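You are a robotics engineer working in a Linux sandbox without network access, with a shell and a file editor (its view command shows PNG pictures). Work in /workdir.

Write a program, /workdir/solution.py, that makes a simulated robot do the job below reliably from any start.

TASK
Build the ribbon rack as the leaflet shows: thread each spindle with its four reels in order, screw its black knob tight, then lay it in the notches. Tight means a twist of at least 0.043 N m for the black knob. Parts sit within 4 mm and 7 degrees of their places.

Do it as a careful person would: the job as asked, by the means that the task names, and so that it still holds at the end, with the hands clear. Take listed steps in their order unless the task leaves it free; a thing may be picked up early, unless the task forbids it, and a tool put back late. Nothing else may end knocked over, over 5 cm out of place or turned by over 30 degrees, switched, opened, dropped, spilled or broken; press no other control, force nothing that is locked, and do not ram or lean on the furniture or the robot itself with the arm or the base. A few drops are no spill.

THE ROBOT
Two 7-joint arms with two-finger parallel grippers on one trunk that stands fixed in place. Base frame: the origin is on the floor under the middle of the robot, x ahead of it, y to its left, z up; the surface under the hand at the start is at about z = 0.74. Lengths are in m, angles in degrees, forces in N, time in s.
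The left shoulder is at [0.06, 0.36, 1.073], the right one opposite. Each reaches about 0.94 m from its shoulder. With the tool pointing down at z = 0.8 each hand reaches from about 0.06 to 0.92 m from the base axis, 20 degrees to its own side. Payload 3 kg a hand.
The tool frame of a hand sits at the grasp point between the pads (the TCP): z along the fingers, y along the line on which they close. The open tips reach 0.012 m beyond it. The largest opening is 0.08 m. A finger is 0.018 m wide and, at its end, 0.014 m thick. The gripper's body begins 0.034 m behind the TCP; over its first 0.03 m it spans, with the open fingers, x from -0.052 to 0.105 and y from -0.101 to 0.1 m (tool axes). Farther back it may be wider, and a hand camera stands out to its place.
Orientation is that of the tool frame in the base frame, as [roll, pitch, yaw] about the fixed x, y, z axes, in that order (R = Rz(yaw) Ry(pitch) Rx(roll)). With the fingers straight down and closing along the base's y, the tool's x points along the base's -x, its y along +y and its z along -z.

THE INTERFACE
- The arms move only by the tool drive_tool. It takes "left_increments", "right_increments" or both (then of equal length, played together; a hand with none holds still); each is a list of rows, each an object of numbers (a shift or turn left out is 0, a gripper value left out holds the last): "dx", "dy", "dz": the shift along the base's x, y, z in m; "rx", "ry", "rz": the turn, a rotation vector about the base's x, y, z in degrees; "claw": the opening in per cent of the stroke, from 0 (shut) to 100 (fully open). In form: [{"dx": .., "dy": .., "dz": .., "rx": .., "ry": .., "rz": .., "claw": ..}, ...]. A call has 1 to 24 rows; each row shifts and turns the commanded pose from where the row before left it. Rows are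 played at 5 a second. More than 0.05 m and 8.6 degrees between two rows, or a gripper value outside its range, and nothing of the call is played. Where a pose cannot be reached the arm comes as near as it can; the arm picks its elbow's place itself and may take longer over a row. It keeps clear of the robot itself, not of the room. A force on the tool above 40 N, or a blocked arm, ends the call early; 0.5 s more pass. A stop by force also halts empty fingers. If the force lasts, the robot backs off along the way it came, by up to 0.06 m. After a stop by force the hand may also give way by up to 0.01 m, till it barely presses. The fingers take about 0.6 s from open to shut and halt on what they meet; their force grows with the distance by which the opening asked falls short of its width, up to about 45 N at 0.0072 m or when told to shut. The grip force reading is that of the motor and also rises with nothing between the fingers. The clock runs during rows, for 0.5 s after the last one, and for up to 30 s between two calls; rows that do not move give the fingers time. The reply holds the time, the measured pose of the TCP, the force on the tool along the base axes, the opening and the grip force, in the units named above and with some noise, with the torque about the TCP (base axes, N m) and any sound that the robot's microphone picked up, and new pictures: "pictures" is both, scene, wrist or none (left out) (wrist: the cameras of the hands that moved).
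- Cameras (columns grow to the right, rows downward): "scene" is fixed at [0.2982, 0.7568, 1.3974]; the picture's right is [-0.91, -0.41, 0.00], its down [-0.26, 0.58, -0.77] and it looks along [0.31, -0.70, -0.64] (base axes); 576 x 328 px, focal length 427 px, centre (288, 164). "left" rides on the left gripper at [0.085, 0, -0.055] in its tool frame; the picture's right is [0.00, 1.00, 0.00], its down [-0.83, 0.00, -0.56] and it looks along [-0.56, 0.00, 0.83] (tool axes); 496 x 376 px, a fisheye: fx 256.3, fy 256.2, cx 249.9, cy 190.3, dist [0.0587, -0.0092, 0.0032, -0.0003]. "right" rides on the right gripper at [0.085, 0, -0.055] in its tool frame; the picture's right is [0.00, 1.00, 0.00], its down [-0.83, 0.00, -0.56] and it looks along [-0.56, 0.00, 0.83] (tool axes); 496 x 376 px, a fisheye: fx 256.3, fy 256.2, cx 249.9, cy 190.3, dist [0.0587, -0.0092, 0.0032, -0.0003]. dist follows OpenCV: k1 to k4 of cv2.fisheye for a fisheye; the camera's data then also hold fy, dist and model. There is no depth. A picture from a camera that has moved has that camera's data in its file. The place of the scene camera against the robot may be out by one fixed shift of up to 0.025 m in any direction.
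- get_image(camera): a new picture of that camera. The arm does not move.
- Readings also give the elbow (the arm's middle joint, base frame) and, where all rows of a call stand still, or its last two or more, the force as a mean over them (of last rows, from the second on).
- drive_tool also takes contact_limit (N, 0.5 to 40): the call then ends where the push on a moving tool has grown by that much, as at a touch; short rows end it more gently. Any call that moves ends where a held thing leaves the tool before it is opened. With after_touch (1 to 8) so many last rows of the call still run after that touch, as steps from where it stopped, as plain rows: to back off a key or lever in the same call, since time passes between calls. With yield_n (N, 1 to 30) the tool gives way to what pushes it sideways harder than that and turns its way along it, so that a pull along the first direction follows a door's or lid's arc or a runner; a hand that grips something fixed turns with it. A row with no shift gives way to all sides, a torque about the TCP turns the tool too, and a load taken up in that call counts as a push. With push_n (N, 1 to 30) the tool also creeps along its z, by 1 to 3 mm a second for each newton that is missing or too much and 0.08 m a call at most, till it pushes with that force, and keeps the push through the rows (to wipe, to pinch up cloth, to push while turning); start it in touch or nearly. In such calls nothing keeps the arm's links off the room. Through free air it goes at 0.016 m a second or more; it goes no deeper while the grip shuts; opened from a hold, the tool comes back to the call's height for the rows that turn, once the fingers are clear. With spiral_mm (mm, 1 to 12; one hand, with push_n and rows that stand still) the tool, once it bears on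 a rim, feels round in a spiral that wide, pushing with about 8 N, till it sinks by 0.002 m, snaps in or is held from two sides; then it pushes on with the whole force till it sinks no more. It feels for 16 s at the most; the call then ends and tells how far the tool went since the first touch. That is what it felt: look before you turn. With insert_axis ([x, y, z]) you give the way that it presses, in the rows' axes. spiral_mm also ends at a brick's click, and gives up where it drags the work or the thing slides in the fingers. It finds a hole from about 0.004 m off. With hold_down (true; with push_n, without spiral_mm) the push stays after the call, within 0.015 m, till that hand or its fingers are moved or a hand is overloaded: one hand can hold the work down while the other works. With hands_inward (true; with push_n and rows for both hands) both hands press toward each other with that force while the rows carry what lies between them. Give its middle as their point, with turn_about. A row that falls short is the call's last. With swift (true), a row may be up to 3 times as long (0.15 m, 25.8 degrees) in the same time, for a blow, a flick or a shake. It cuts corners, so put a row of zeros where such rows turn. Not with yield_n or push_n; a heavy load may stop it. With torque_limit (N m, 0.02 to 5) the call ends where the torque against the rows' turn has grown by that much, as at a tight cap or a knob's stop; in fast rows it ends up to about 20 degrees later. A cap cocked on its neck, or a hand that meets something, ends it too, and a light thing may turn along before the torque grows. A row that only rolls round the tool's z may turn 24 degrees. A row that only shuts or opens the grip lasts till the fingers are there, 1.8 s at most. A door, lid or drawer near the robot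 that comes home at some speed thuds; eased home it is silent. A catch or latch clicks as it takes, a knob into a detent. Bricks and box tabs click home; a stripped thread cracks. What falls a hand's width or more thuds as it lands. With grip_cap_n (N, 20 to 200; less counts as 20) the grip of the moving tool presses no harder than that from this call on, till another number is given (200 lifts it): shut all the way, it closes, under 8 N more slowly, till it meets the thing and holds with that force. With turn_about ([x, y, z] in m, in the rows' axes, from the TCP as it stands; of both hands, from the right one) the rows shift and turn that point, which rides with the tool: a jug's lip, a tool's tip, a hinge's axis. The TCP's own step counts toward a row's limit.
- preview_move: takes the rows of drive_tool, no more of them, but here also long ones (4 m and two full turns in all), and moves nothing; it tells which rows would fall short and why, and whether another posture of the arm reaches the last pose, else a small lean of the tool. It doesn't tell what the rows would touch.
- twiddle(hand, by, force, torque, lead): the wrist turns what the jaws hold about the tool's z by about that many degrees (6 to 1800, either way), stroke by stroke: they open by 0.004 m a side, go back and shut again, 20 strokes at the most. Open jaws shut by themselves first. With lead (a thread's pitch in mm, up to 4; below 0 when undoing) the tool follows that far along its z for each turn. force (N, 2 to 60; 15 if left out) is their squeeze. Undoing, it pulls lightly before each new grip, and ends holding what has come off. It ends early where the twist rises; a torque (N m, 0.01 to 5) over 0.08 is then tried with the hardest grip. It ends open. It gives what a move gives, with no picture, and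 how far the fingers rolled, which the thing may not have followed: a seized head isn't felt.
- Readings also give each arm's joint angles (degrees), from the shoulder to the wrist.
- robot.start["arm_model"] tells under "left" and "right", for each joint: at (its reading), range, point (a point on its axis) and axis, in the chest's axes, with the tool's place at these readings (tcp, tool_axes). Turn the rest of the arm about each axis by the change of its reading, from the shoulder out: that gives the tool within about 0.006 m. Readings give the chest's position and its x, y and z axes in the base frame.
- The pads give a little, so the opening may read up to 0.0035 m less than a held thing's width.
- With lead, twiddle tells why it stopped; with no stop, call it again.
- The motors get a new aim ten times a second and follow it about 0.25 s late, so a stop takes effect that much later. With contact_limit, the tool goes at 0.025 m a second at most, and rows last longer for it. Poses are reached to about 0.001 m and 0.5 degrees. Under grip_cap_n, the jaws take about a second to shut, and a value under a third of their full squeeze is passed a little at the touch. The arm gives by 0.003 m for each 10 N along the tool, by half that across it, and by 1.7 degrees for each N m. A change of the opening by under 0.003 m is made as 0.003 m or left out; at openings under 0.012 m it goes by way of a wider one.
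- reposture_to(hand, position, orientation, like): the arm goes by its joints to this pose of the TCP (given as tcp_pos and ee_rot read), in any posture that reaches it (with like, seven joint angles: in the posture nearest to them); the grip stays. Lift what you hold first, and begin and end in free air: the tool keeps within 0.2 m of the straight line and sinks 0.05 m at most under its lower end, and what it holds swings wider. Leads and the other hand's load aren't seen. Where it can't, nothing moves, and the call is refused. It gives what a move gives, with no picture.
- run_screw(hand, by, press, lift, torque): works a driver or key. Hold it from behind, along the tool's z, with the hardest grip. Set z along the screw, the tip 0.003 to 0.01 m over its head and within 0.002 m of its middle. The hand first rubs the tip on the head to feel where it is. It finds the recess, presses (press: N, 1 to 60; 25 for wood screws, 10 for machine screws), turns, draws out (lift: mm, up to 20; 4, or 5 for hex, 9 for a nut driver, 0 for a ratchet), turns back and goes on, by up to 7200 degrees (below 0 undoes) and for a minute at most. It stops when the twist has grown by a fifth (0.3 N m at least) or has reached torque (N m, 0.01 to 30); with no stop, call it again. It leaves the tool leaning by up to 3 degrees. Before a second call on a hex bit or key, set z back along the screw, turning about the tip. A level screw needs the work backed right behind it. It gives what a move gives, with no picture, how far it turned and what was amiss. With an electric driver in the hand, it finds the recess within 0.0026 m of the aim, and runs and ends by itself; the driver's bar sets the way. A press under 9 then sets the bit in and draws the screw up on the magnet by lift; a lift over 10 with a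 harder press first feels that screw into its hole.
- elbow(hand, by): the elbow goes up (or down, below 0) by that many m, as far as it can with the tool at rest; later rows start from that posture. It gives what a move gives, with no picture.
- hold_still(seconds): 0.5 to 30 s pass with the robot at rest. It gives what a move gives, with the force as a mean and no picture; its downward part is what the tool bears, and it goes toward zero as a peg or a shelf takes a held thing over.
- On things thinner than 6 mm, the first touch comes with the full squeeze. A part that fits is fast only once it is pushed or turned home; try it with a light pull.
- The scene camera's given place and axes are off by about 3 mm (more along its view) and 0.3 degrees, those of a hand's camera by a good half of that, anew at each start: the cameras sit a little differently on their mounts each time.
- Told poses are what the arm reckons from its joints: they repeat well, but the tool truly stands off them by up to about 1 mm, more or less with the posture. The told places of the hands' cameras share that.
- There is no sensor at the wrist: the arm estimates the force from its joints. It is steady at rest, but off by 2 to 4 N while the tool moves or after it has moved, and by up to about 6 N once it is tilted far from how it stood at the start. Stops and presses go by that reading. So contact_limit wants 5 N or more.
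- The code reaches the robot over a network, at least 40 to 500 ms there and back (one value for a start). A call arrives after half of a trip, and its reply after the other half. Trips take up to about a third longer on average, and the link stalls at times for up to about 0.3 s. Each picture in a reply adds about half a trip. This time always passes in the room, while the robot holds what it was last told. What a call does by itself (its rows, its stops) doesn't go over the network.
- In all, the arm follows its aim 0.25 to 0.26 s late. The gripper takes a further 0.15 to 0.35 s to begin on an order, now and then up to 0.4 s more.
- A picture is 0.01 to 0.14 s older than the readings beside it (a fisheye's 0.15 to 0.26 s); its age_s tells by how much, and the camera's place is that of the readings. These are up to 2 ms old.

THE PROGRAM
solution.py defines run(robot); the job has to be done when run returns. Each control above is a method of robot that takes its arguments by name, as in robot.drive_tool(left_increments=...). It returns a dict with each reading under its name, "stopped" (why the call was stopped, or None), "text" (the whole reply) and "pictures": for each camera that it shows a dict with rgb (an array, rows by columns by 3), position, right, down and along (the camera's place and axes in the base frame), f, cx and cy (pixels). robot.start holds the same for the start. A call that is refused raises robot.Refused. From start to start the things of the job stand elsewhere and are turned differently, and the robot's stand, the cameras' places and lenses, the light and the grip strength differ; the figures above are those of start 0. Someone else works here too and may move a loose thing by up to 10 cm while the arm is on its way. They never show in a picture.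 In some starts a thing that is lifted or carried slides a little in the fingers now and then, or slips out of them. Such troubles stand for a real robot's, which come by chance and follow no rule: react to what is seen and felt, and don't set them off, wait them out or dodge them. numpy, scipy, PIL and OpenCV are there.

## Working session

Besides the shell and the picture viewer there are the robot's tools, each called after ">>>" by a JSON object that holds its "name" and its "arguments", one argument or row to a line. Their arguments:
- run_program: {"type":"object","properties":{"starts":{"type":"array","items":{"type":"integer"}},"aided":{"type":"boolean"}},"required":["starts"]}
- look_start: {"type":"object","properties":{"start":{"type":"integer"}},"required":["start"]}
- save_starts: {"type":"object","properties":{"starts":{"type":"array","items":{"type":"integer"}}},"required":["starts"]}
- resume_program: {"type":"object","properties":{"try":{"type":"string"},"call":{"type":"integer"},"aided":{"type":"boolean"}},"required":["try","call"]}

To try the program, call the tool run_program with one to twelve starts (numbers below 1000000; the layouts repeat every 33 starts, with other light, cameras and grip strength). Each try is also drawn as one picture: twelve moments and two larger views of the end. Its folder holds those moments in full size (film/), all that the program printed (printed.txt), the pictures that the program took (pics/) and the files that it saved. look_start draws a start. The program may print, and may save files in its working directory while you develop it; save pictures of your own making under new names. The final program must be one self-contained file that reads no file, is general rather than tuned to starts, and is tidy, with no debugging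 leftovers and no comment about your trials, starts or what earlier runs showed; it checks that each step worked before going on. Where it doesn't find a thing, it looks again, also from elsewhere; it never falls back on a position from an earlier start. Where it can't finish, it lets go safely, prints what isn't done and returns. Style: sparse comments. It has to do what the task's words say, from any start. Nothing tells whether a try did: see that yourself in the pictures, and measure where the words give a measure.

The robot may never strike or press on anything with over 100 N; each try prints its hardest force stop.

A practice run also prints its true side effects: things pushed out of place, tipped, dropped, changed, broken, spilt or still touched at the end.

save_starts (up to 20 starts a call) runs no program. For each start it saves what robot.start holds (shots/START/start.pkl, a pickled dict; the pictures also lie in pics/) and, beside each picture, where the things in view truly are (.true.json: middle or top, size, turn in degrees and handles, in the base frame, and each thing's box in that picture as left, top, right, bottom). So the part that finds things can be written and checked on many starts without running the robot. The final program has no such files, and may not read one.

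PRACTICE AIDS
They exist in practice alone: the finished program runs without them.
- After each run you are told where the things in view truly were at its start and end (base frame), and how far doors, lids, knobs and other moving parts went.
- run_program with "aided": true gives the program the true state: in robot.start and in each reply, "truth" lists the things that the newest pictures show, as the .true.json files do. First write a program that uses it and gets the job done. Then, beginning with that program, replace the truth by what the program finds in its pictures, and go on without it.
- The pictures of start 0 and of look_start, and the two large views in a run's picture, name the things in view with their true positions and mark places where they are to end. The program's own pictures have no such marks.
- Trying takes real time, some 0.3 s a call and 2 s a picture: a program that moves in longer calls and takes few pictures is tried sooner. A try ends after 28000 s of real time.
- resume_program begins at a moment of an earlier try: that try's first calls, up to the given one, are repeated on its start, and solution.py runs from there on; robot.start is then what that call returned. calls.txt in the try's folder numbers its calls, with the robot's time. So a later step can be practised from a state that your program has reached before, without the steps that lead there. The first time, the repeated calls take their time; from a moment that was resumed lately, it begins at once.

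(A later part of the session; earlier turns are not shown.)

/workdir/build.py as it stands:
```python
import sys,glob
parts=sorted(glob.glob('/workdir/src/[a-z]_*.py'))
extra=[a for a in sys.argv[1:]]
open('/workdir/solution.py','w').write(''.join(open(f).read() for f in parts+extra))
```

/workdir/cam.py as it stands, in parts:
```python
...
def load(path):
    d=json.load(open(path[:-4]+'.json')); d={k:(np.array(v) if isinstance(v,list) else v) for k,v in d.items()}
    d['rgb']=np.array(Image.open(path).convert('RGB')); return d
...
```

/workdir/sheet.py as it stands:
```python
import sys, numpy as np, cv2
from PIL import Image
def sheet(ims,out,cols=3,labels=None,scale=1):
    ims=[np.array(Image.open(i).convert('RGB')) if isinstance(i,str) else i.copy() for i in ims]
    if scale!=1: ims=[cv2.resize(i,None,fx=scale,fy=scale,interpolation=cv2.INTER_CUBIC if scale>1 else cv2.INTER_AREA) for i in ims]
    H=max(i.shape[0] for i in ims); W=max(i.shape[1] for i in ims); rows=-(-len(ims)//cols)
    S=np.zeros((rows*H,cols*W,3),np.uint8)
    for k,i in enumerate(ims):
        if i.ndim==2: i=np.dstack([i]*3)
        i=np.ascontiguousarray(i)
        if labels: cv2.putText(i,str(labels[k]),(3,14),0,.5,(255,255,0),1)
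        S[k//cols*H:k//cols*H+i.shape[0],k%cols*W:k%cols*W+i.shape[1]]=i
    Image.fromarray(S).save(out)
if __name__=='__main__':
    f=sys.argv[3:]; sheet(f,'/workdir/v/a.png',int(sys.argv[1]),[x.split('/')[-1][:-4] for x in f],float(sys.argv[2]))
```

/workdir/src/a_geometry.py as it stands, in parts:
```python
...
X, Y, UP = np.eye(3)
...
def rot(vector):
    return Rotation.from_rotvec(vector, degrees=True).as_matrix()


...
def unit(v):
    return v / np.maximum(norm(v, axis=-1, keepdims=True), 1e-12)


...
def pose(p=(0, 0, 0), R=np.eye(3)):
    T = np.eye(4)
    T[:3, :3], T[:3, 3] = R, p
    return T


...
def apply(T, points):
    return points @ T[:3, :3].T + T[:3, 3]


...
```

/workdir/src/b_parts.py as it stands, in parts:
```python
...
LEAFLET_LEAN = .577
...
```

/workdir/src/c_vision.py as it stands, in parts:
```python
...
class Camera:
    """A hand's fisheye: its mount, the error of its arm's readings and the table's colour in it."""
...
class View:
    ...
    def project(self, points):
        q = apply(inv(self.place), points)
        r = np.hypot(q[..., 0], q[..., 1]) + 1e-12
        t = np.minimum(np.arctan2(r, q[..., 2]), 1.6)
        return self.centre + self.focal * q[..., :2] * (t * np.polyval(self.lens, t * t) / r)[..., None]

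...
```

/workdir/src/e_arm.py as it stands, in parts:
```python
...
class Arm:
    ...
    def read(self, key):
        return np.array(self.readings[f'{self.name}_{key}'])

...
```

>>> {"name": "run_program", "arguments": {
  "starts": [1],
  "aided": true
}}

```text
start 1: the program ran to its end; ended at 13 s after 12 calls; force stops 0; side effects: none; picture: runs/020_start1/film.png
truly, at the start (base frame, m): rack base middle [0.571, 0.125, 0.747], turned -174.0 degrees; notched cheek middle [0.793, 0.291, 0.783], turned -90.0 degrees; notched cheek middle [0.793, 0.237, 0.783], turned -90.0 degrees; wooden spindle middle [0.863, 0.358, 0.807], turned 149.0 degrees; red ribbon reel middle [0.518, -0.176, 0.752], turned 68.0 degrees; orange ribbon reel middle [0.628, -0.154, 0.752], turned 74.0 degrees; yellow ribbon reel middle [0.677, -0.07, 0.752], turned -110.0 degrees; green ribbon reel middle [0.792, -0.043, 0.752], turned 124.0 degrees; wooden spindle middle [0.796, 0.052, 0.807], turned -15.0 degrees; teal ribbon reel middle [0.681, -0.337, 0.752], turned 159.0 degrees; blue ribbon reel middle [0.721, 0.125, 0.752], turned -116.0 degrees; purple ribbon reel middle [0.552, -0.26, 0.752], turned -23.0 degrees; pink ribbon reel middle [0.521, -0.018, 0.752], turned -160.0 degrees; black knob middle [0.607, 0.35, 0.755], turned -149.0 degrees; black knob middle [0.787, 0.416, 0.755], turned 125.0 degrees
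truly, at the end (base frame, m): rack base middle [0.571, 0.125, 0.747], turned -174.0 degrees; notched cheek middle [0.793, 0.291, 0.783], turned -90.0 degrees; notched cheek middle [0.793, 0.237, 0.783], turned -90.0 degrees; wooden spindle middle [0.863, 0.358, 0.807], turned 149.0 degrees; red ribbon reel middle [0.518, -0.176, 0.752], turned 68.0 degrees; orange ribbon reel middle [0.628, -0.154, 0.752], turned 74.0 degrees; yellow ribbon reel middle [0.677, -0.07, 0.752], turned -110.0 degrees; green ribbon reel middle [0.792, -0.043, 0.752], turned 124.0 degrees; wooden spindle middle [0.796, 0.052, 0.807], turned -15.0 degrees; teal ribbon reel middle [0.681, -0.337, 0.752], turned 159.0 degrees; blue ribbon reel middle [0.721, 0.125, 0.752], turned -116.0 degrees; purple ribbon reel middle [0.552, -0.26, 0.752], turned -23.0 degrees; pink ribbon reel middle [0.521, -0.018, 0.752], turned -160.0 degrees; black knob middle [0.607, 0.35, 0.755], turned -149.0 degrees; black knob middle [0.787, 0.416, 0.755], turned 125.0 degrees; leaflet middle [0.997, 0.082, 0.873], turned -89.0 degrees
0 [ 0.8925 -0.0856  0.9799] [ 0.9032025  -0.08003525  0.94554405]
1 [ 0.8923 -0.0857  0.9779] [ 0.95016703 -0.07921548  0.90689613]
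2 [ 0.8935 -0.0853  0.9748] [ 0.95864639 -0.07906747  0.89423824]
```

```bash
cd /workdir; cat > /tmp/r.py <<'E'
exec(open('/workdir/dev.py').read())
F=pose((.904,.06,.74),rot(UP*1.)); up=unit(np.array([LEAFLET_LEAN,0,1])); ims=[]
for pic,told in pickle.load(open('/workdir/runs/020_start1/leaf.pkl','rb'))[1:]:
    c=Camera(); c.table=np.zeros(3); v=View(c,pic,told,.08)
    yy,hh=np.meshgrid(np.arange(-.075,-.205,-.00016),np.arange(.15,.01,-.00016))
    P=apply(F,yy[...,None]*Y+hh[...,None]*up)
    ims.append(cv2.remap(np.uint8(np.clip(v.rgb*1.5,0,255)),np.float32(v.project(P)),None,cv2.INTER_CUBIC))
cv2.imwrite('/workdir/v/a.png',np.hstack(ims)[...,::-1])
E
python3 /tmp/r.py
```

```text
(no output)
```

View /workdir/v/a.png

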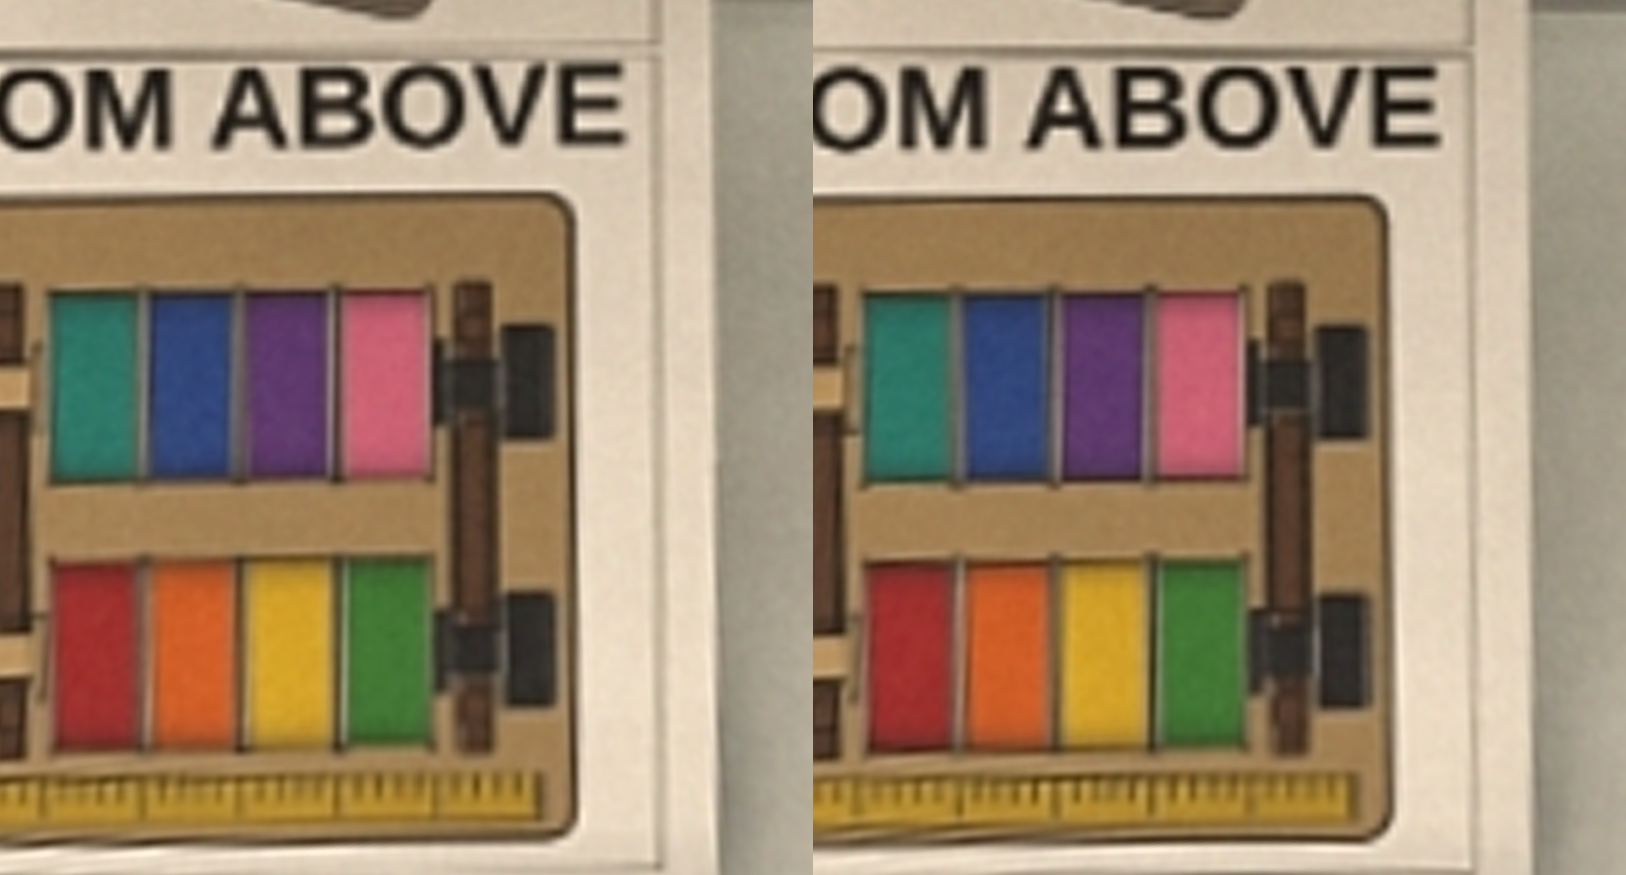

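```bash
cd /workdir; python3 build.py hooks.py
```

```text
(no output)
```

>>> {"name": "run_program", "arguments": {
  "starts": [31,2,4,5,6,7,8,10,11,12,13,28],
  "aided": true
}}

```text
start 31: the program ran to its end; ended at 1027 s after 653 calls; force stops 1, the hardest at 40 N; side effects: none; picture: runs/021_start31/film.png
truly, at the start (base frame, m): rack base middle [0.73, 0.04, 0.747], turned -90.0 degrees; notched cheek middle [0.75, 0.264, 0.783], turned -69.0 degrees; notched cheek middle [0.77, 0.214, 0.783], turned -69.0 degrees; wooden spindle middle [0.616, 0.273, 0.807], turned -116.0 degrees; red ribbon reel middle [0.866, -0.087, 0.752], turned -33.0 degrees; orange ribbon reel middle [0.777, -0.115, 0.752], turned 76.0 degrees; yellow ribbon reel middle [0.673, -0.127, 0.752], turned 76.0 degrees; green ribbon reel middle [0.878, 0.074, 0.752], turned 43.0 degrees; wooden spindle middle [0.632, 0.185, 0.807], turned 10.0 degrees; teal ribbon reel middle [0.578, -0.125, 0.752], turned -104.0 degrees; blue ribbon reel middle [0.639, -0.248, 0.752], turned -123.0 degrees; purple ribbon reel middle [0.821, -0.21, 0.752], turned -39.0 degrees; pink ribbon reel middle [0.596, 0.004, 0.752], turned 76.0 degrees; black knob middle [0.564, 0.341, 0.755], turned 72.0 degrees; black knob middle [0.549, 0.269, 0.755], turned 160.0 degrees; cheek block middle [0.76, 0.239, 0.748], turned -69.0 degrees
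truly, at the end (base frame, m): rack base middle [0.73, 0.04, 0.747], turned -90.0 degrees; notched cheek middle [0.73, -0.019, 0.781], turned -90.0 degrees; notched cheek middle [0.729, 0.1, 0.781], turned -90.0 degrees; wooden spindle middle [0.764, 0.053, 0.796], turned 180.0 degrees; red ribbon reel middle [0.696, 0.078, 0.795], turned -180.0 degrees; orange ribbon reel middle [0.696, 0.053, 0.795], turned 0.0 degrees; yellow ribbon reel middle [0.696, 0.027, 0.795], turned 0.0 degrees; green ribbon reel middle [0.696, 0.003, 0.795], turned 0.0 degrees; wooden spindle middle [0.696, 0.053, 0.796], turned 180.0 degrees; teal ribbon reel middle [0.764, 0.078, 0.795], turned -180.0 degrees; blue ribbon reel middle [0.764, 0.052, 0.795], turned 180.0 degrees; purple ribbon reel middle [0.764, 0.027, 0.795], turned -179.0 degrees; pink ribbon reel middle [0.764, 0.003, 0.795], turned 0.0 degrees; black knob middle [0.696, -0.024, 0.796], turned 0.0 degrees; black knob middle [0.764, -0.024, 0.796], turned -180.0 degrees

start 2: the program ran to its end; ended at 1075 s after 643 calls; force stops 0; side effects: none; picture: runs/021_start2/film.png
truly, at the start (base frame, m): rack base middle [0.614, 0.074, 0.747], turned 101.0 degrees; notched cheek middle [0.731, 0.319, 0.783], turned -89.0 degrees; notched cheek middle [0.733, 0.265, 0.783], turned -89.0 degrees; wooden spindle middle [0.546, 0.225, 0.807], turned 118.0 degrees; red ribbon reel middle [0.823, -0.037, 0.752], turned -87.0 degrees; orange ribbon reel middle [0.569, -0.165, 0.752], turned -176.0 degrees; yellow ribbon reel middle [0.588, -0.34, 0.752], turned -91.0 degrees; green ribbon reel middle [0.649, -0.118, 0.752], turned -9.0 degrees; wooden spindle middle [0.839, 0.411, 0.807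], turned -106.0 degrees; teal ribbon reel middle [0.8, -0.142, 0.752], turned 71.0 degrees; blue ribbon reel middle [0.673, -0.242, 0.752], turned -9.0 degrees; purple ribbon reel middle [0.517, -0.092, 0.752], turned 77.0 degrees; pink ribbon reel middle [0.785, 0.088, 0.752], turned 28.0 degrees; black knob middle [0.701, 0.428, 0.755], turned -87.0 degrees; black knob middle [0.516, 0.361, 0.755], turned 90.0 degrees; cheek block middle [0.732, 0.292, 0.748], turned -89.0 degrees
truly, at the end (base frame, m): rack base middle [0.614, 0.074, 0.747], turned 102.0 degrees; notched cheek middle [0.626, 0.016, 0.781], turned -79.0 degrees; notched cheek middle [0.603, 0.132, 0.781], turned -79.0 degrees; wooden spindle middle [0.65, 0.069, 0.796], turned 11.0 degrees; red ribbon reel middle [0.655, 0.044, 0.795], turned -169.0 degrees; orange ribbon reel middle [0.65, 0.07, 0.795], turned 11.0 degrees; yellow ribbon reel middle [0.645, 0.094, 0.795], turned -169.0 degrees; green ribbon reel middle [0.641, 0.118, 0.795], turned -169.0 degrees; wooden spindle middle [0.584, 0.056, 0.796], turned -169.0 degrees; teal ribbon reel middle [0.588, 0.032, 0.795], turned 11.0 degrees; blue ribbon reel middle [0.583, 0.057, 0.795], turned 12.0 degrees; purple ribbon reel middle [0.579, 0.081, 0.795], turned 11.0 degrees; pink ribbon reel middle [0.574, 0.105, 0.795], turned 11.0 degrees; black knob middle [0.569, 0.132, 0.796], turned -169.0 degrees; black knob middle [0.635, 0.144, 0.796], turned 11.0 degrees

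start 4: the program ran to its end; ended at 1228 s after 781 calls; force stops 0; side effects: none; picture: runs/021_start4/film.png
truly, at the start (base frame, m): rack base middle [0.667, 0.163, 0.747], turned -81.0 degrees; notched cheek middle [0.676, 0.375, 0.783], turned -111.0 degrees; notched cheek middle [0.657, 0.325, 0.783], turned -111.0 degrees; wooden spindle middle [0.535, 0.045, 0.807], turned 7.0 degrees; red ribbon reel middle [0.814, 0.217, 0.752], turned 84.0 degrees; orange ribbon reel middle [0.675, 0.007, 0.752], turned -31.0 degrees; yellow ribbon reel middle [0.788, -0.151, 0.752], turned -10.0 degrees; green ribbon reel middle [0.814, 0.099, 0.752], turned 25.0 degrees; wooden spindle middle [0.495, 0.306, 0.807], turned 164.0 degrees; teal ribbon reel middle [0.677, -0.276, 0.752], turned -147.0 degrees; blue ribbon reel middle [0.54, -0.052, 0.752], turned 54.0 degrees; purple ribbon reel middle [0.576, -0.163, 0.752], turned 154.0 degrees; pink ribbon reel middle [0.521, 0.178, 0.752], turned 123.0 degrees; black knob middle [0.541, 0.418, 0.755], turned 140.0 degrees; black knob middle [0.556, 0.355, 0.755], turned 58.0 degrees; cheek block middle [0.667, 0.35, 0.748], turned -111.0 degrees
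truly, at the end (base frame, m): rack base middle [0.667, 0.163, 0.747], turned -81.0 degrees; notched cheek middle [0.676, 0.105, 0.781], turned -81.0 degrees; notched cheek middle [0.658, 0.221, 0.781], turned -81.0 degrees; wooden spindle middle [0.631, 0.17, 0.796], turned -171.0 degrees; red ribbon reel middle [0.627, 0.195, 0.795], turned -171.0 degrees; orange ribbon reel middle [0.631, 0.169, 0.795], turned -171.0 degrees; yellow ribbon reel middle [0.635, 0.145, 0.795], turned -171.0 degrees; green ribbon reel middle [0.639, 0.121, 0.795], turned -171.0 degrees; wooden spindle middle [0.698, 0.181, 0.796], turned 9.0 degrees; teal ribbon reel middle [0.694, 0.206, 0.795], turned 9.0 degrees; blue ribbon reel middle [0.698, 0.183, 0.795], turned 9.0 degrees; purple ribbon reel middle [0.702, 0.156, 0.795], turned 9.0 degrees; pink ribbon reel middle [0.706, 0.132, 0.795], turned 9.0 degrees; black knob middle [0.643, 0.094, 0.796], turned 9.0 degrees; black knob middle [0.71, 0.105, 0.796], turned 9.0 degrees; cheek block middle [0.667, 0.35, 0.748], turned -111.0 degrees

start 5: the program ran to its end; ended at 1196 s after 640 calls; force stops 0; side effects: none; picture: runs/021_start5/film.png
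truly, at the start (base frame, m): rack base middle [0.633, -0.002, 0.747], turned 175.0 degrees; notched cheek middle [0.617, 0.207, 0.783], turned -66.0 degrees; notched cheek middle [0.639, 0.158, 0.783], turned -66.0 degrees; wooden spindle middle [0.545, 0.326, 0.807], turned -11.0 degrees; red ribbon reel middle [0.59, -0.254, 0.752], turned 101.0 degrees; orange ribbon reel middle [0.588, -0.144, 0.752], turned 59.0 degrees; yellow ribbon reel middle [0.7, -0.18, 0.752], turned 160.0 degrees; green ribbon reel middle [0.81, -0.22, 0.752], turned -86.0 degrees; wooden spindle middle [0.77, 0.204, 0.807], turned -151.0 degrees; teal ribbon reel middle [0.629, -0.413, 0.752], turned -72.0 degrees; blue ribbon reel middle [0.824, -0.013, 0.752], turned -34.0 degrees; purple ribbon reel middle [0.826, -0.105, 0.752], turned 101.0 degrees; pink ribbon reel middle [0.513, -0.332, 0.752], turned -20.0 degrees; black knob middle [0.826, 0.287, 0.755], turned 121.0 degrees; black knob middle [0.504, 0.046, 0.755], turned 96.0 degrees; cheek block middle [0.628, 0.182, 0.748], turned -66.0 degrees
truly, at the end (base frame, m): rack base middle [0.633, -0.002, 0.747], turned 175.0 degrees; notched cheek middle [0.692, -0.007, 0.781], turned 175.0 degrees; notched cheek middle [0.575, 0.002, 0.781], turned -5.0 degrees; wooden spindle middle [0.643, -0.037, 0.796], turned -94.0 degrees; red ribbon reel middle [0.673, 0.029, 0.795], turned 86.0 degrees; orange ribbon reel middle [0.647, 0.031, 0.795], turned 86.0 degrees; yellow ribbon reel middle [0.623, 0.033, 0.795], turned -94.0 degrees; green ribbon reel middle [0.598, 0.035, 0.795], turned 86.0 degrees; wooden spindle middle [0.648, 0.031, 0.796], turned -94.0 degrees; teal ribbon reel middle [0.668, -0.039, 0.795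], turned -94.0 degrees; blue ribbon reel middle [0.642, -0.037, 0.795], turned -94.0 degrees; purple ribbon reel middle [0.617, -0.035, 0.795], turned 86.0 degrees; pink ribbon reel middle [0.593, -0.033, 0.795], turned -94.0 degrees; black knob middle [0.566, -0.031, 0.796], turned 86.0 degrees; black knob middle [0.571, 0.037, 0.796], turned -94.0 degrees

start 6: the program ran to its end; ended at 1203 s after 665 calls; force stops 0; side effects: none; picture: runs/021_start6/film.png
truly, at the start (base frame, m): rack base middle [0.68, -0.01, 0.747], turned -90.0 degrees; notched cheek middle [0.753, 0.206, 0.783], turned -112.0 degrees; notched cheek middle [0.733, 0.156, 0.783], turned -112.0 degrees; wooden spindle middle [0.538, 0.266, 0.807], turned -127.0 degrees; red ribbon reel middle [0.573, -0.38, 0.752], turned -109.0 degrees; orange ribbon reel middle [0.824, -0.278, 0.752], turned -139.0 degrees; yellow ribbon reel middle [0.625, -0.264, 0.752], turned 17.0 degrees; green ribbon reel middle [0.816, -0.044, 0.752], turned -34.0 degrees; wooden spindle middle [0.529, 0.057, 0.807], turned 128.0 degrees; teal ribbon reel middle [0.696, -0.165, 0.752], turned -78.0 degrees; blue ribbon reel middle [0.563, -0.145, 0.752], turned 68.0 degrees; purple ribbon reel middle [0.727, -0.354, 0.752], turned -108.0 degrees; pink ribbon reel middle [0.787, -0.167, 0.752], turned -32.0 degrees; black knob middle [0.6, 0.139, 0.755], turned -176.0 degrees; black knob middle [0.548, -0.052, 0.755], turned 56.0 degrees; cheek block middle [0.743, 0.181, 0.748], turned -112.0 degrees
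truly, at the end (base frame, m): rack base middle [0.68, -0.01, 0.747], turned -90.0 degrees; notched cheek middle [0.68, -0.069, 0.781], turned -90.0 degrees; notched cheek middle [0.679, 0.049, 0.781], turned -90.0 degrees; wooden spindle middle [0.713, 0.003, 0.796], turned 0.0 degrees; red ribbon reel middle [0.646, 0.028, 0.795], turned -180.0 degrees; orange ribbon reel middle [0.645, 0.001, 0.795], turned -179.0 degrees; yellow ribbon reel middle [0.646, -0.023, 0.795], turned -180.0 degrees; green ribbon reel middle [0.646, -0.047, 0.795], turned -180.0 degrees; wooden spindle middle [0.645, 0.002, 0.796], turned 0.0 degrees; teal ribbon reel middle [0.713, 0.028, 0.795], turned -179.0 degrees; blue ribbon reel middle [0.713, 0.002, 0.795], turned 1.0 degrees; purple ribbon reel middle [0.714, -0.023, 0.795], turned -179.0 degrees; pink ribbon reel middle [0.714, -0.047, 0.795], turned -179.0 degrees; black knob middle [0.714, -0.075, 0.796], turned -180.0 degrees; black knob middle [0.646, -0.075, 0.796], turned -180.0 degrees

start 7: the program ran to its end; ended at 2059 s after 1027 calls; force stops 0; side effects: rack spindle on the floor; rack reel teal on the floor; rack reel blue on the floor; rack reel purple on the floor; rack reel pink on the floor; rack knob on the floor; picture: runs/021_start7/film.png
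truly, at the start (base frame, m): rack base middle [0.661, 0.198, 0.747], turned 70.0 degrees; notched cheek middle [0.686, 0.415, 0.783], turned -99.0 degrees; notched cheek middle [0.677, 0.362, 0.783], turned -99.0 degrees; wooden spindle middle [0.502, 0.125, 0.807], turned -26.0 degrees; red ribbon reel middle [0.742, -0.026, 0.752], turned 171.0 degrees; orange ribbon reel middle [0.626, -0.054, 0.752], turned -137.0 degrees; yellow ribbon reel middle [0.642, 0.035, 0.752], turned 130.0 degrees; green ribbon reel middle [0.822, 0.055, 0.752], turned 158.0 degrees; wooden spindle middle [0.619, 0.54, 0.807], turned -62.0 degrees; teal ribbon reel middle [0.737, -0.125, 0.752], turned 15.0 degrees; blue ribbon reel middle [0.519, 0.371, 0.752], turned -105.0 degrees; purple ribbon reel middle [0.514, -0.159, 0.752], turned -36.0 degrees; pink ribbon reel middle [0.547, 0.025, 0.752], turned 174.0 degrees; black knob middle [0.519, 0.251, 0.755], turned -30.0 degrees; black knob middle [0.552, 0.531, 0.755], turned 94.0 degrees; cheek block middle [0.681, 0.389, 0.748], turned -99.0 degrees
truly, at the end (base frame, m): rack base middle [0.661, 0.198, 0.747], turned 70.0 degrees; notched cheek middle [0.64, 0.143, 0.781], turned -110.0 degrees; notched cheek middle [0.681, 0.253, 0.781], turned -110.0 degrees; wooden spindle middle [0.689, 0.176, 0.796], turned -20.0 degrees; red ribbon reel middle [0.681, 0.155, 0.795], turned 160.0 degrees; orange ribbon reel middle [0.689, 0.178, 0.795], turned 160.0 degrees; yellow ribbon reel middle [0.698, 0.2, 0.795], turned 160.0 degrees; green ribbon reel middle [0.706, 0.223, 0.795], turned 160.0 degrees; wooden spindle middle [0.373, -0.511, 0.024], turned 68.0 degrees; teal ribbon reel middle [0.396, -0.52, 0.024],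 turned 71.0 degrees; blue ribbon reel middle [0.373, -0.511, 0.024], turned 71.0 degrees; purple ribbon reel middle [0.35, -0.502, 0.024], turned 71.0 degrees; pink ribbon reel middle [0.327, -0.494, 0.024], turned -109.0 degrees; black knob middle [0.715, 0.249, 0.796], turned -20.0 degrees; black knob middle [0.301, -0.484, 0.023], turned 69.0 degrees; cheek block middle [0.681, 0.39, 0.748], turned -100.0 degrees

start 8: the program ran to its end; ended at 965 s after 627 calls; force stops 0; side effects: none; picture: runs/021_start8/film.png
truly, at the start (base frame, m): rack base middle [0.68, 0.09, 0.747], turned -90.0 degrees; notched cheek middle [0.755, 0.302, 0.783], turned -90.0 degrees; notched cheek middle [0.755, 0.248, 0.783], turned -90.0 degrees; wooden spindle middle [0.827, 0.122, 0.807], turned -67.0 degrees; red ribbon reel middle [0.651, -0.125, 0.752], turned -43.0 degrees; orange ribbon reel middle [0.743, -0.09, 0.752], turned 98.0 degrees; yellow ribbon reel middle [0.525, 0.019, 0.752], turned 28.0 degrees; green ribbon reel middle [0.539, 0.135, 0.752], turned -43.0 degrees; wooden spindle middle [0.614, 0.24, 0.807], turned -50.0 degrees; teal ribbon reel middle [0.814, -0.101, 0.752], turned -179.0 degrees; blue ribbon reel middle [0.834, -0.246, 0.752], turned 109.0 degrees; purple ribbon reel middle [0.715, -0.233, 0.752], turned -5.0 degrees; pink ribbon reel middle [0.522, -0.101, 0.752], turned -55.0 degrees; black knob middle [0.615, 0.36, 0.755], turned -72.0 degrees; black knob middle [0.757, 0.375, 0.755], turned -127.0 degrees; cheek block middle [0.755, 0.275, 0.748], turned -90.0 degrees
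truly, at the end (base frame, m): rack base middle [0.678, 0.09, 0.747], turned -90.0 degrees; notched cheek middle [0.678, 0.031, 0.781], turned -90.0 degrees; notched cheek middle [0.678, 0.15, 0.781], turned -90.0 degrees; wooden spindle middle [0.644, 0.103, 0.796], turned -180.0 degrees; red ribbon reel middle [0.644, 0.128, 0.795], turned 180.0 degrees; orange ribbon reel middle [0.644, 0.102, 0.795], turned 180.0 degrees; yellow ribbon reel middle [0.644, 0.078, 0.795], turned 2.0 degrees; green ribbon reel middle [0.644, 0.053, 0.795], turned -180.0 degrees; wooden spindle middle [0.712, 0.104, 0.796], turned 180.0 degrees; teal ribbon reel middle [0.712, 0.129, 0.795], turned 0.0 degrees; blue ribbon reel middle [0.712, 0.105, 0.795], turned 0.0 degrees; purple ribbon reel middle [0.712, 0.079, 0.795], turned -180.0 degrees; pink ribbon reel middle [0.711, 0.054, 0.795], turned -180.0 degrees; black knob middle [0.644, 0.026, 0.796], turned 180.0 degrees; black knob middle [0.712, 0.027, 0.796], turned 180.0 degrees

start 10: the program ran to its end; ended at 1283 s after 835 calls; force stops 0; side effects: none; picture: runs/021_start10/film.png
truly, at the start (base frame, m): rack base middle [0.675, 0.191, 0.747], turned -85.0 degrees; notched cheek middle [0.761, 0.415, 0.783], turned -117.0 degrees; notched cheek middle [0.737, 0.367, 0.783], turned -117.0 degrees; wooden spindle middle [0.834, 0.102, 0.807], turned 32.0 degrees; red ribbon reel middle [0.626, -0.093, 0.752], turned 140.0 degrees; orange ribbon reel middle [0.528, -0.056, 0.752], turned 18.0 degrees; yellow ribbon reel middle [0.758, -0.124, 0.752], turned -156.0 degrees; green ribbon reel middle [0.535, 0.13, 0.752], turned -156.0 degrees; wooden spindle middle [0.518, 0.246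, 0.807], turned 2.0 degrees; teal ribbon reel middle [0.813, -0.019, 0.752], turned 8.0 degrees; blue ribbon reel middle [0.585, -0.221, 0.752], turned 31.0 degrees; purple ribbon reel middle [0.727, 0.011, 0.752], turned -112.0 degrees; pink ribbon reel middle [0.623, 0.05, 0.752], turned -69.0 degrees; black knob middle [0.578, 0.429, 0.755], turned 12.0 degrees; black knob middle [0.637, 0.379, 0.755], turned 135.0 degrees; cheek block middle [0.749, 0.391, 0.748], turned -117.0 degrees
truly, at the end (base frame, m): rack base middle [0.675, 0.191, 0.747], turned -85.0 degrees; notched cheek middle [0.67, 0.25, 0.781], turned -85.0 degrees; notched cheek middle [0.68, 0.132, 0.781], turned -85.0 degrees; wooden spindle middle [0.639, 0.2, 0.796], turned 5.0 degrees; red ribbon reel middle [0.638, 0.225, 0.795], turned 5.0 degrees; orange ribbon reel middle [0.64, 0.198, 0.795], turned 5.0 degrees; yellow ribbon reel middle [0.642, 0.174, 0.795], turned -175.0 degrees; green ribbon reel middle [0.643, 0.15, 0.795], turned -175.0 degrees; wooden spindle middle [0.707, 0.206, 0.796], turned 5.0 degrees; teal ribbon reel middle [0.705, 0.231, 0.795], turned -175.0 degrees; blue ribbon reel middle [0.707, 0.204, 0.795], turned 5.0 degrees; purple ribbon reel middle [0.709, 0.18, 0.795], turned -175.0 degrees; pink ribbon reel middle [0.711, 0.156, 0.795], turned 5.0 degrees; black knob middle [0.646, 0.122, 0.796], turned -175.0 degrees; black knob middle [0.714, 0.129, 0.796], turned 5.0 degrees; cheek block middle [0.748, 0.391, 0.748], turned -117.0 degrees

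start 11: the program ran to its end; ended at 1016 s after 655 calls; force stops 0; side effects: none; picture: runs/021_start11/film.png
truly, at the start (base frame, m): rack base middle [0.698, 0.11, 0.747], turned -89.0 degrees; notched cheek middle [0.768, 0.296, 0.783], turned -90.0 degrees; notched cheek middle [0.769, 0.242, 0.783], turned -90.0 degrees; wooden spindle middle [0.71, 0.382, 0.807], turned -81.0 degrees; red ribbon reel middle [0.792, -0.059, 0.752], turned -94.0 degrees; orange ribbon reel middle [0.527, -0.165, 0.752], turned -146.0 degrees; yellow ribbon reel middle [0.748, -0.143, 0.752], turned 40.0 degrees; green ribbon reel middle [0.564, -0.078, 0.752], turned 16.0 degrees; wooden spindle middle [0.549, 0.025, 0.807], turned -8.0 degrees; teal ribbon reel middle [0.6, -0.336, 0.752], turned 7.0 degrees; blue ribbon reel middle [0.614, 0.291, 0.752], turned -64.0 degrees; purple ribbon reel middle [0.758, -0.243, 0.752], turned 48.0 degrees; pink ribbon reel middle [0.846, 0.058, 0.752], turned -68.0 degrees; black knob middle [0.708, -0.055, 0.755], turned -158.0 degrees; black knob middle [0.571, 0.171, 0.755], turned -101.0 degrees; cheek block middle [0.768, 0.269, 0.748], turned -90.0 degrees
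truly, at the end (base frame, m): rack base middle [0.698, 0.11, 0.747], turned -89.0 degrees; notched cheek middle [0.699, 0.051, 0.781], turned -89.0 degrees; notched cheek middle [0.697, 0.168, 0.781], turned -89.0 degrees; wooden spindle middle [0.732, 0.122, 0.796], turned -179.0 degrees; red ribbon reel middle [0.663, 0.147, 0.795], turned -179.0 degrees; orange ribbon reel middle [0.664, 0.12, 0.795], turned -179.0 degrees; yellow ribbon reel middle [0.664, 0.096, 0.795], turned 1.0 degrees; green ribbon reel middle [0.664, 0.072, 0.795], turned 1.0 degrees; wooden spindle middle [0.664, 0.121, 0.796], turned 1.0 degrees; teal ribbon reel middle [0.732, 0.147, 0.795], turned 1.0 degrees; blue ribbon reel middle [0.732, 0.121, 0.795], turned -180.0 degrees; purple ribbon reel middle [0.733, 0.096, 0.795], turned 1.0 degrees; pink ribbon reel middle [0.733, 0.072, 0.795], turned -179.0 degrees; black knob middle [0.665, 0.044, 0.796], turned -179.0 degrees; black knob middle [0.733, 0.044, 0.796], turned -179.0 degrees

start 12: the program ran to its end; ended at 1059 s after 643 calls; force stops 0; side effects: none; picture: runs/021_start12/film.png
truly, at the start (base frame, m): rack base middle [0.683, 0.098, 0.747], turned -95.0 degrees; notched cheek middle [0.732, 0.296, 0.783], turned -104.0 degrees; notched cheek middle [0.719, 0.243, 0.783], turned -104.0 degrees; wooden spindle middle [0.832, 0.073, 0.807], turned -123.0 degrees; red ribbon reel middle [0.791, -0.185, 0.752], turned 53.0 degrees; orange ribbon reel middle [0.529, -0.35, 0.752], turned -1.0 degrees; yellow ribbon reel middle [0.62, -0.062, 0.752], turned 137.0 degrees; green ribbon reel middle [0.786, -0.076, 0.752], turned 58.0 degrees; wooden spindle middle [0.571, 0.476, 0.807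], turned -122.0 degrees; teal ribbon reel middle [0.674, -0.218, 0.752], turned -168.0 degrees; blue ribbon reel middle [0.547, -0.192, 0.752], turned 105.0 degrees; purple ribbon reel middle [0.624, -0.318, 0.752], turned 112.0 degrees; pink ribbon reel middle [0.526, 0.138, 0.752], turned -2.0 degrees; black knob middle [0.539, -0.002, 0.755], turned 28.0 degrees; black knob middle [0.831, 0.177, 0.755], turned 87.0 degrees; cheek block middle [0.725, 0.269, 0.748], turned -104.0 degrees
truly, at the end (base frame, m): rack base middle [0.683, 0.098, 0.747], turned -95.0 degrees; notched cheek middle [0.678, 0.039, 0.781], turned -94.0 degrees; notched cheek middle [0.688, 0.157, 0.781], turned -95.0 degrees; wooden spindle middle [0.65, 0.113, 0.796], turned -5.0 degrees; red ribbon reel middle [0.653, 0.138, 0.795], turned -4.0 degrees; orange ribbon reel middle [0.65, 0.112, 0.795], turned 175.0 degrees; yellow ribbon reel middle [0.648, 0.087, 0.795], turned -5.0 degrees; green ribbon reel middle [0.646, 0.064, 0.795], turned -4.0 degrees; wooden spindle middle [0.718, 0.107, 0.796], turned 175.0 degrees; teal ribbon reel middle [0.72, 0.132, 0.795], turned 175.0 degrees; blue ribbon reel middle [0.718, 0.106, 0.795], turned -5.0 degrees; purple ribbon reel middle [0.716, 0.082, 0.795], turned -4.0 degrees; pink ribbon reel middle [0.714, 0.057, 0.795], turned -5.0 degrees; black knob middle [0.644, 0.036, 0.796], turned -5.0 degrees; black knob middle [0.712, 0.03, 0.796], turned -4.0 degrees

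start 13: the program ran to its end; ended at 1001 s after 657 calls; force stops 0; side effects: none; picture: runs/021_start13/film.png
truly, at the start (base frame, m): rack base middle [0.659, 0.104, 0.747], turned 85.0 degrees; notched cheek middle [0.695, 0.323, 0.783], turned -96.0 degrees; notched cheek middle [0.69, 0.269, 0.783], turned -96.0 degrees; wooden spindle middle [0.569, 0.428, 0.807], turned -53.0 degrees; red ribbon reel middle [0.614, -0.058, 0.752], turned -73.0 degrees; orange ribbon reel middle [0.56, -0.174, 0.752], turned 20.0 degrees; yellow ribbon reel middle [0.695, -0.159, 0.752], turned -148.0 degrees; green ribbon reel middle [0.502, 0.244, 0.752], turned -177.0 degrees; wooden spindle middle [0.505, 0.503, 0.807], turned 161.0 degrees; teal ribbon reel middle [0.831, -0.189, 0.752], turned -111.0 degrees; blue ribbon reel middle [0.698, -0.071, 0.752], turned 69.0 degrees; purple ribbon reel middle [0.816, -0.064, 0.752], turned -51.0 degrees; pink ribbon reel middle [0.825, 0.102, 0.752], turned 126.0 degrees; black knob middle [0.503, 0.162, 0.755], turned -88.0 degrees; black knob middle [0.821, 0.324, 0.755], turned -34.0 degrees; cheek block middle [0.693, 0.296, 0.748], turned -96.0 degrees
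truly, at the end (base frame, m): rack base middle [0.657, 0.104, 0.747], turned 85.0 degrees; notched cheek middle [0.651, 0.045, 0.781], turned -95.0 degrees; notched cheek middle [0.663, 0.162, 0.781], turned -95.0 degrees; wooden spindle middle [0.689, 0.088, 0.796], turned -5.0 degrees; red ribbon reel middle [0.687, 0.063, 0.795], turned -5.0 degrees; orange ribbon reel middle [0.69, 0.09, 0.795], turned 175.0 degrees; yellow ribbon reel middle [0.692, 0.114, 0.795], turned -5.0 degrees; green ribbon reel middle [0.694, 0.138, 0.795], turned -5.0 degrees; wooden spindle middle [0.622, 0.096, 0.796], turned -6.0 degrees; teal ribbon reel middle [0.62, 0.07, 0.795], turned -6.0 degrees; blue ribbon reel middle [0.622, 0.096, 0.795], turned 174.0 degrees; purple ribbon reel middle [0.625, 0.12, 0.795], turned 174.0 degrees; pink ribbon reel middle [0.627, 0.145, 0.795], turned -6.0 degrees; black knob middle [0.697, 0.165, 0.796], turned 175.0 degrees; black knob middle [0.63, 0.173, 0.796], turned 174.0 degrees

start 28: the program ran to its end; ended at 1149 s after 729 calls; force stops 0; side effects: none; picture: runs/021_start28/film.png
truly, at the start (base frame, m): rack base middle [0.631, 0.044, 0.747], turned 169.0 degrees; notched cheek middle [0.665, 0.256, 0.783], turned -112.0 degrees; notched cheek middle [0.645, 0.206, 0.783], turned -112.0 degrees; wooden spindle middle [0.482, 0.072, 0.807], turned -168.0 degrees; red ribbon reel middle [0.544, -0.231, 0.752], turned -117.0 degrees; orange ribbon reel middle [0.647, -0.345, 0.752], turned 93.0 degrees; yellow ribbon reel middle [0.82, 0.004, 0.752], turned -15.0 degrees; green ribbon reel middle [0.791, -0.256, 0.752], turned -3.0 degrees; wooden spindle middle [0.798, 0.254, 0.807],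 turned -62.0 degrees; teal ribbon reel middle [0.611, -0.1, 0.752], turned -177.0 degrees; blue ribbon reel middle [0.819, -0.096, 0.752], turned 131.0 degrees; purple ribbon reel middle [0.808, -0.181, 0.752], turned 4.0 degrees; pink ribbon reel middle [0.698, -0.13, 0.752], turned -27.0 degrees; black knob middle [0.502, 0.216, 0.755], turned 62.0 degrees; black knob middle [0.794, 0.082, 0.755], turned 165.0 degrees; cheek block middle [0.655, 0.231, 0.748], turned -112.0 degrees
truly, at the end (base frame, m): rack base middle [0.63, 0.044, 0.747], turned 169.0 degrees; notched cheek middle [0.572, 0.055, 0.781], turned 169.0 degrees; notched cheek middle [0.687, 0.032, 0.781], turned 169.0 degrees; wooden spindle middle [0.648, 0.074, 0.796], turned 79.0 degrees; red ribbon reel middle [0.673, 0.07, 0.795], turned 79.0 degrees; orange ribbon reel middle [0.647, 0.074, 0.795], turned 79.0 degrees; yellow ribbon reel middle [0.623, 0.079, 0.795], turned -101.0 degrees; green ribbon reel middle [0.599, 0.083, 0.795], turned -101.0 degrees; wooden spindle middle [0.635, 0.007, 0.796], turned -101.0 degrees; teal ribbon reel middle [0.66, 0.003, 0.795], turned 79.0 degrees; blue ribbon reel middle [0.634, 0.007, 0.795], turned 79.0 degrees; purple ribbon reel middle [0.61, 0.012, 0.795], turned 79.0 degrees; pink ribbon reel middle [0.586, 0.017, 0.795], turned -101.0 degrees; black knob middle [0.572, 0.089, 0.796], turned 79.0 degrees; black knob middle [0.559, 0.022, 0.796], turned -101.0 degrees
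```

```bash
cd /workdir; python3 rep.py 021
```

```text
== 021_start2
  turns [283. 284. 284. 285. 285. 132.]
  turns [284. 285. 282. 283. 283. 123.   9.]
The rack is built.
cpu 42.462221894 calls 643
  end cheekx2 [-0.2 -1.3  0. ] spindlex2 [ 0.6 -0.9  0.5] reelx8 [ 2.6 -1.6 -0.5] knobx2 [-1.4 -2.   0.5]
== 021_start4
[174] drive_tool travel/move/drive ['heard: thud', 'stopped in row 11 (right hand): the held thing left the tool; the commanded pose is now the measured one']
Trouble: the yellow reel slipped out.
[229] #51 t339 search yellow lost False [ 0.6808 -0.1042 0.74 ] tilt 0 err [-0.2 -0.2 0. ]
  turns [285. 285. 284. 285. 285. 127.]
#104 g/pick knob q 0.09 n 86 moved [0. 0. 0.] err [ 35.1 -49.7 0.5]
Trouble: the back knob is not where it was.
[610] #118 t925 search knob lost False [0.5203 0.4048 0.74 ] tilt 0 err [-0.7 -0.2 0.5]
  turns [284. 284. 284. 279. 285. 129.]
The rack is built.
cpu 67.682717446 calls 781
  end cheekx2 [ 0.3 -0.2  0. ] spindlex2 [-0.9 -0.6  0.5] reelx8 [-2.9 -0.6 -0.5] knobx2 [-1.5 -0.6  0.5]
== 021_start5
  turns [285. 284. 285. 284. 285. 129.   0.]
  turns [285. 285. 284. 285. 284. 120.]
The rack is built.
cpu 44.599198606 calls 640
  end cheekx2 [-0.9  1.1  0. ] spindlex2 [-1.  -0.2  0.5] reelx8 [ 2.1 -0.4 -0.5] knobx2 [-1.3  0.7  0.5]
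== 021_start6
  turns [285. 283. 284. 284. 282. 133.   1.]
#63 grasp spindle q 0.67 moved [2.3 1.1 6.2] [-0. -2.5 0.4] err [ 0.5 -0.5 0.9]
  turns [283. 283. 284. 282. 285. 127.]
The rack is built.
cpu 60.495686449 calls 665
  end cheekx2 [ 0. -1.  0.] spindlex2 [-1.  -1.   0.5] reelx8 [-2.  -1.  -0.5] knobx2 [-0.5 -0.   0.5]
== 021_start7
  turns [284. 284. 273. 284. 285. 134.]
  turns [285. 284. 283. 284. 284. 132.   6.]
[632] drive_tool travel/move/drive ['heard: thud', 'stopped in row 15 (left hand): the held thing left the tool; the commanded pose is now the measured one']
Trouble: the back spindle slipped out.
[634] drive_tool draw_back/move/drive ['heard: thud, thud']
[693] #118 t1340 search spindle lost True [0.5753 0.1329 0.9594] tilt 89 err [-46.8 -45.1 164. ]
[693] #118 t1340 search spindle lost True [0.5753 0.1329 0.9594] tilt 89 err [-46.8 -45.1 164. ]
Trouble: the back spindle is not to be found.
[758] #132 t1478 search spindle lost True [0.5753 0.1329 0.9594] tilt 89 err [-46.8 -45.1 164. ]
[758] #132 t1478 search spindle lost True [0.5753 0.1329 0.9594] tilt 89 err [-46.8 -45.1 164. ]
Trouble: the back spindle is not to be found.
[828] #146 t1626 search spindle lost True [0.5753 0.1329 0.9594] tilt 89 err [-46.8 -45.1 164. ]
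[828] #146 t1626 search spindle lost True [0.5753 0.1329 0.9594] tilt 89 err [-46.8 -45.1 164. ]
Trouble: the back spindle is not to be found.
[892] #160 t1761 search spindle lost True [0.5753 0.1329 0.9594] tilt 89 err [-46.8 -45.1 164. ]
[892] #160 t1761 search spindle lost True [0.5753 0.1329 0.9594] tilt 89 err [-46.8 -45.1 164. ]
Trouble: the back spindle is not to be found.
[960] #174 t1901 search spindle lost True [0.5753 0.1329 0.9594] tilt 89 err [-46.8 -45.1 164. ]
[960] #174 t1901 search spindle lost True [0.5753 0.1329 0.9594] tilt 89 err [-46.8 -45.1 164. ]
Trouble: the back spindle is not to be found.
[1023] #188 t2032 search spindle lost True [0.5753 0.1329 0.9594] tilt 89 err [-46.8 -45.1 164. ]
[1023] #188 t2032 search spindle lost True [0.5753 0.1329 0.9594] tilt 89 err [-46.8 -45.1 164. ]
Trouble: the back spindle is not to be found.
Not done: the back spindle is not on the base
cpu 147.695890683 calls 1027
  end cheekx2 [-0.5  0.9  0. ] spindlex2 [-752.7   -5.9 -771.5] reelx8 [-800.5   43.2 -771.5] knobx2 [-829.5   71.  -772.5]
== 021_start8
  turns [283. 283. 285. 283. 283. 127.]
[324] elbow [ 34.8 13.7 -70.1] -> [-27.7 2.2 -5.4] stopped-big
  turns [284. 285. 285. 283. 284. 152.]
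#104 grasp spindle q 0.68 moved [1.4 0.5 5.3] [ 0. -1.1 0.3] err [ 0.6 -0.8 -1.6]
The rack is built.
cpu 43.632598709 calls 627
  end cheekx2 [-1.  0.  0.] spindlex2 [-2.  -0.   0.5] reelx8 [-3.  -1.  -0.5] knobx2 [-2.5 -0.   0.5]
== 021_start10
[160] drive_tool travel/move/drive ['stopped in row 4 (left hand): the held thing left the tool; the commanded pose is now the measured one']
Trouble: the orange reel slipped out.
[218] #46 t313 search orange lost False [ 0.5287 -0.0562 0.74 ] tilt 0 err [-0.3 -0.2 0. ]
  turns [284. 285. 284. 285. 284.]
#75 grasp spindle q 0.76 moved [ 1.2 -0.7 -0.6] [ 0.3 -0.3 -0. ] err [-0.5 -3. -0.5]
[534] drive_tool travel/move/drive ['heard: thud', 'stopped in row 7 (right hand): the held thing left the tool; the commanded pose is now the measured one']
Trouble: the pink reel slipped out.
[595] #113 t875 search pink lost False [0.6225 0.0517 0.74 ] tilt 0 err [-0.5 -0.3 0. ]
#119 g/pick knob q 0.03 n 84 moved [0. 0. 0.] err [ -7.1 -97.7 0.5]
Trouble: the back knob is not where it was.
[686] #133 t1016 search knob lost False [0.6434 0.475 0.74 ] tilt 0 err [-0.6 -1. 0.5]
#136 grasp knob q 0.91 moved [-1.2 0.1 5. ] [-0. -0.3 -0. ] err [-0.5 0.4 -1.2]
  turns [285. 284. 284. 285. 284.]
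#147 grasp spindle q 0.82 moved [ 2.5 -0.3 -0.3] [0.2 0.7 0. ] err [-0.4 -3. -1.3]
#149 g/lower base q 0.51 n 354 moved [0.4 0.2 0. ] err [-0.3 -0.7 -0. ]
The rack is built.
cpu 74.464657471 calls 835
  end cheekx2 [-0.2  0.2  0. ] spindlex2 [-0.2 -1.1  0.5] reelx8 [ 2.1 -1.5 -0.5] knobx2 [ 0.7 -0.9  0.5]
== 021_start11
  turns [285. 284. 285. 284. 284. 125.   5.]
  turns [285. 285. 280. 285. 284. 126.   9.]
The rack is built.
cpu 44.587443225 calls 655
  end cheekx2 [ 1. -0.  0.] spindlex2 [0.6 0.2 0.5] reelx8 [ 2.6  0.8 -0.5] knobx2 [ 1.1 -0.2  0.5]
== 021_start12
  turns [284. 284. 280. 283. 284. 136.]
#70 grasp teal q 0.93 moved [ 0. -0. 5.8] [ 0. 0.5 -0. ] err [-0.8 -0.1 -0.5]
  turns [284. 285. 284. 283. 283. 124.   9.]
The rack is built.
cpu 44.56706854 calls 643
  end cheekx2 [ 0.2 -0.2  0. ] spindlex2 [-0.1 -0.2  0.5] reelx8 [ 2.1  0.6 -0.5] knobx2 [-0.3  0.8  0.5]
== 021_start13
#21 grasp cheek q 0.93 moved [ 0.6 0.2 14.2] [-0.1 -0. 0.1] err [ 0.2 -0.8 0. ]
[150] #30 t214 lower red at [ 0.6206 -0.1298 0.8244] dz -0.6 F [-0.6 0.7 0.4] err [-0.4 0.2 4.4]
#40 grasp yellow q 0.47 moved [ 0.8 -0. -0.2] [-0. 0.3 0. ] err [-1. 0.1 0.3]
  turns [283. 282. 283. 283. 282. 139.]
  turns [284. 284. 282. 284. 285. 123.]
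The rack is built.
cpu 46.540941321 calls 657
  end cheekx2 [-0.7 -0.9  0. ] spindlex2 [-1.2  0.7  0.5] reelx8 [-2.2 -0.7 -0.5] knobx2 [-1.2 -1.1  0.5]
== 021_start28
  turns [282. 284. 284. 284. 284. 132.]
#74 g/pick blue q 0.00 n 163 moved [0. 0. 0.] err [-65.7 76. 0. ]
Trouble: the blue reel is not where it was.
[490] #88 t754 search blue lost False [ 0.8848 -0.1714 0.74 ] tilt 0 err [-0.2 0.6 0. ]
  turns [284. 284. 285. 282. 285. 125.   2.]
The rack is built.
cpu 54.079100677 calls 729
  end cheekx2 [0.8 0.9 0. ] spindlex2 [0.1 1.4 0.5] reelx8 [ 2.   1.6 -0.5] knobx2 [0.  1.1 0.5]
== 021_start31
#44 put_reel spindle q 0.50 n 98 moved [0.4 0.3 0. ] err [-0.4 0.9 -0. ]
  turns [285. 282. 285. 285. 285. 131.]
[529] drive_tool close_on/jaws/drive ['stopped in row 1 (left hand): the force on the tool passed its limit at 40 N (the readings are from after the stop); the commanded 
  turns [284.  59. 285. 285. 284. 285.  65.]
#103 grasp spindle q 0.76 moved [ 1.8 -0.1 -0.6] [ 0.1 0. -0. ] err [ 0. -3.1 -1.6]
The rack is built.
cpu 45.756371917 calls 653
  end cheekx2 [-1. -1.  0.] spindlex2 [-1.   0.   0.5] reelx8 [-2.  -0.  -0.5] knobx2 [-1.5 -0.   0.5]
```

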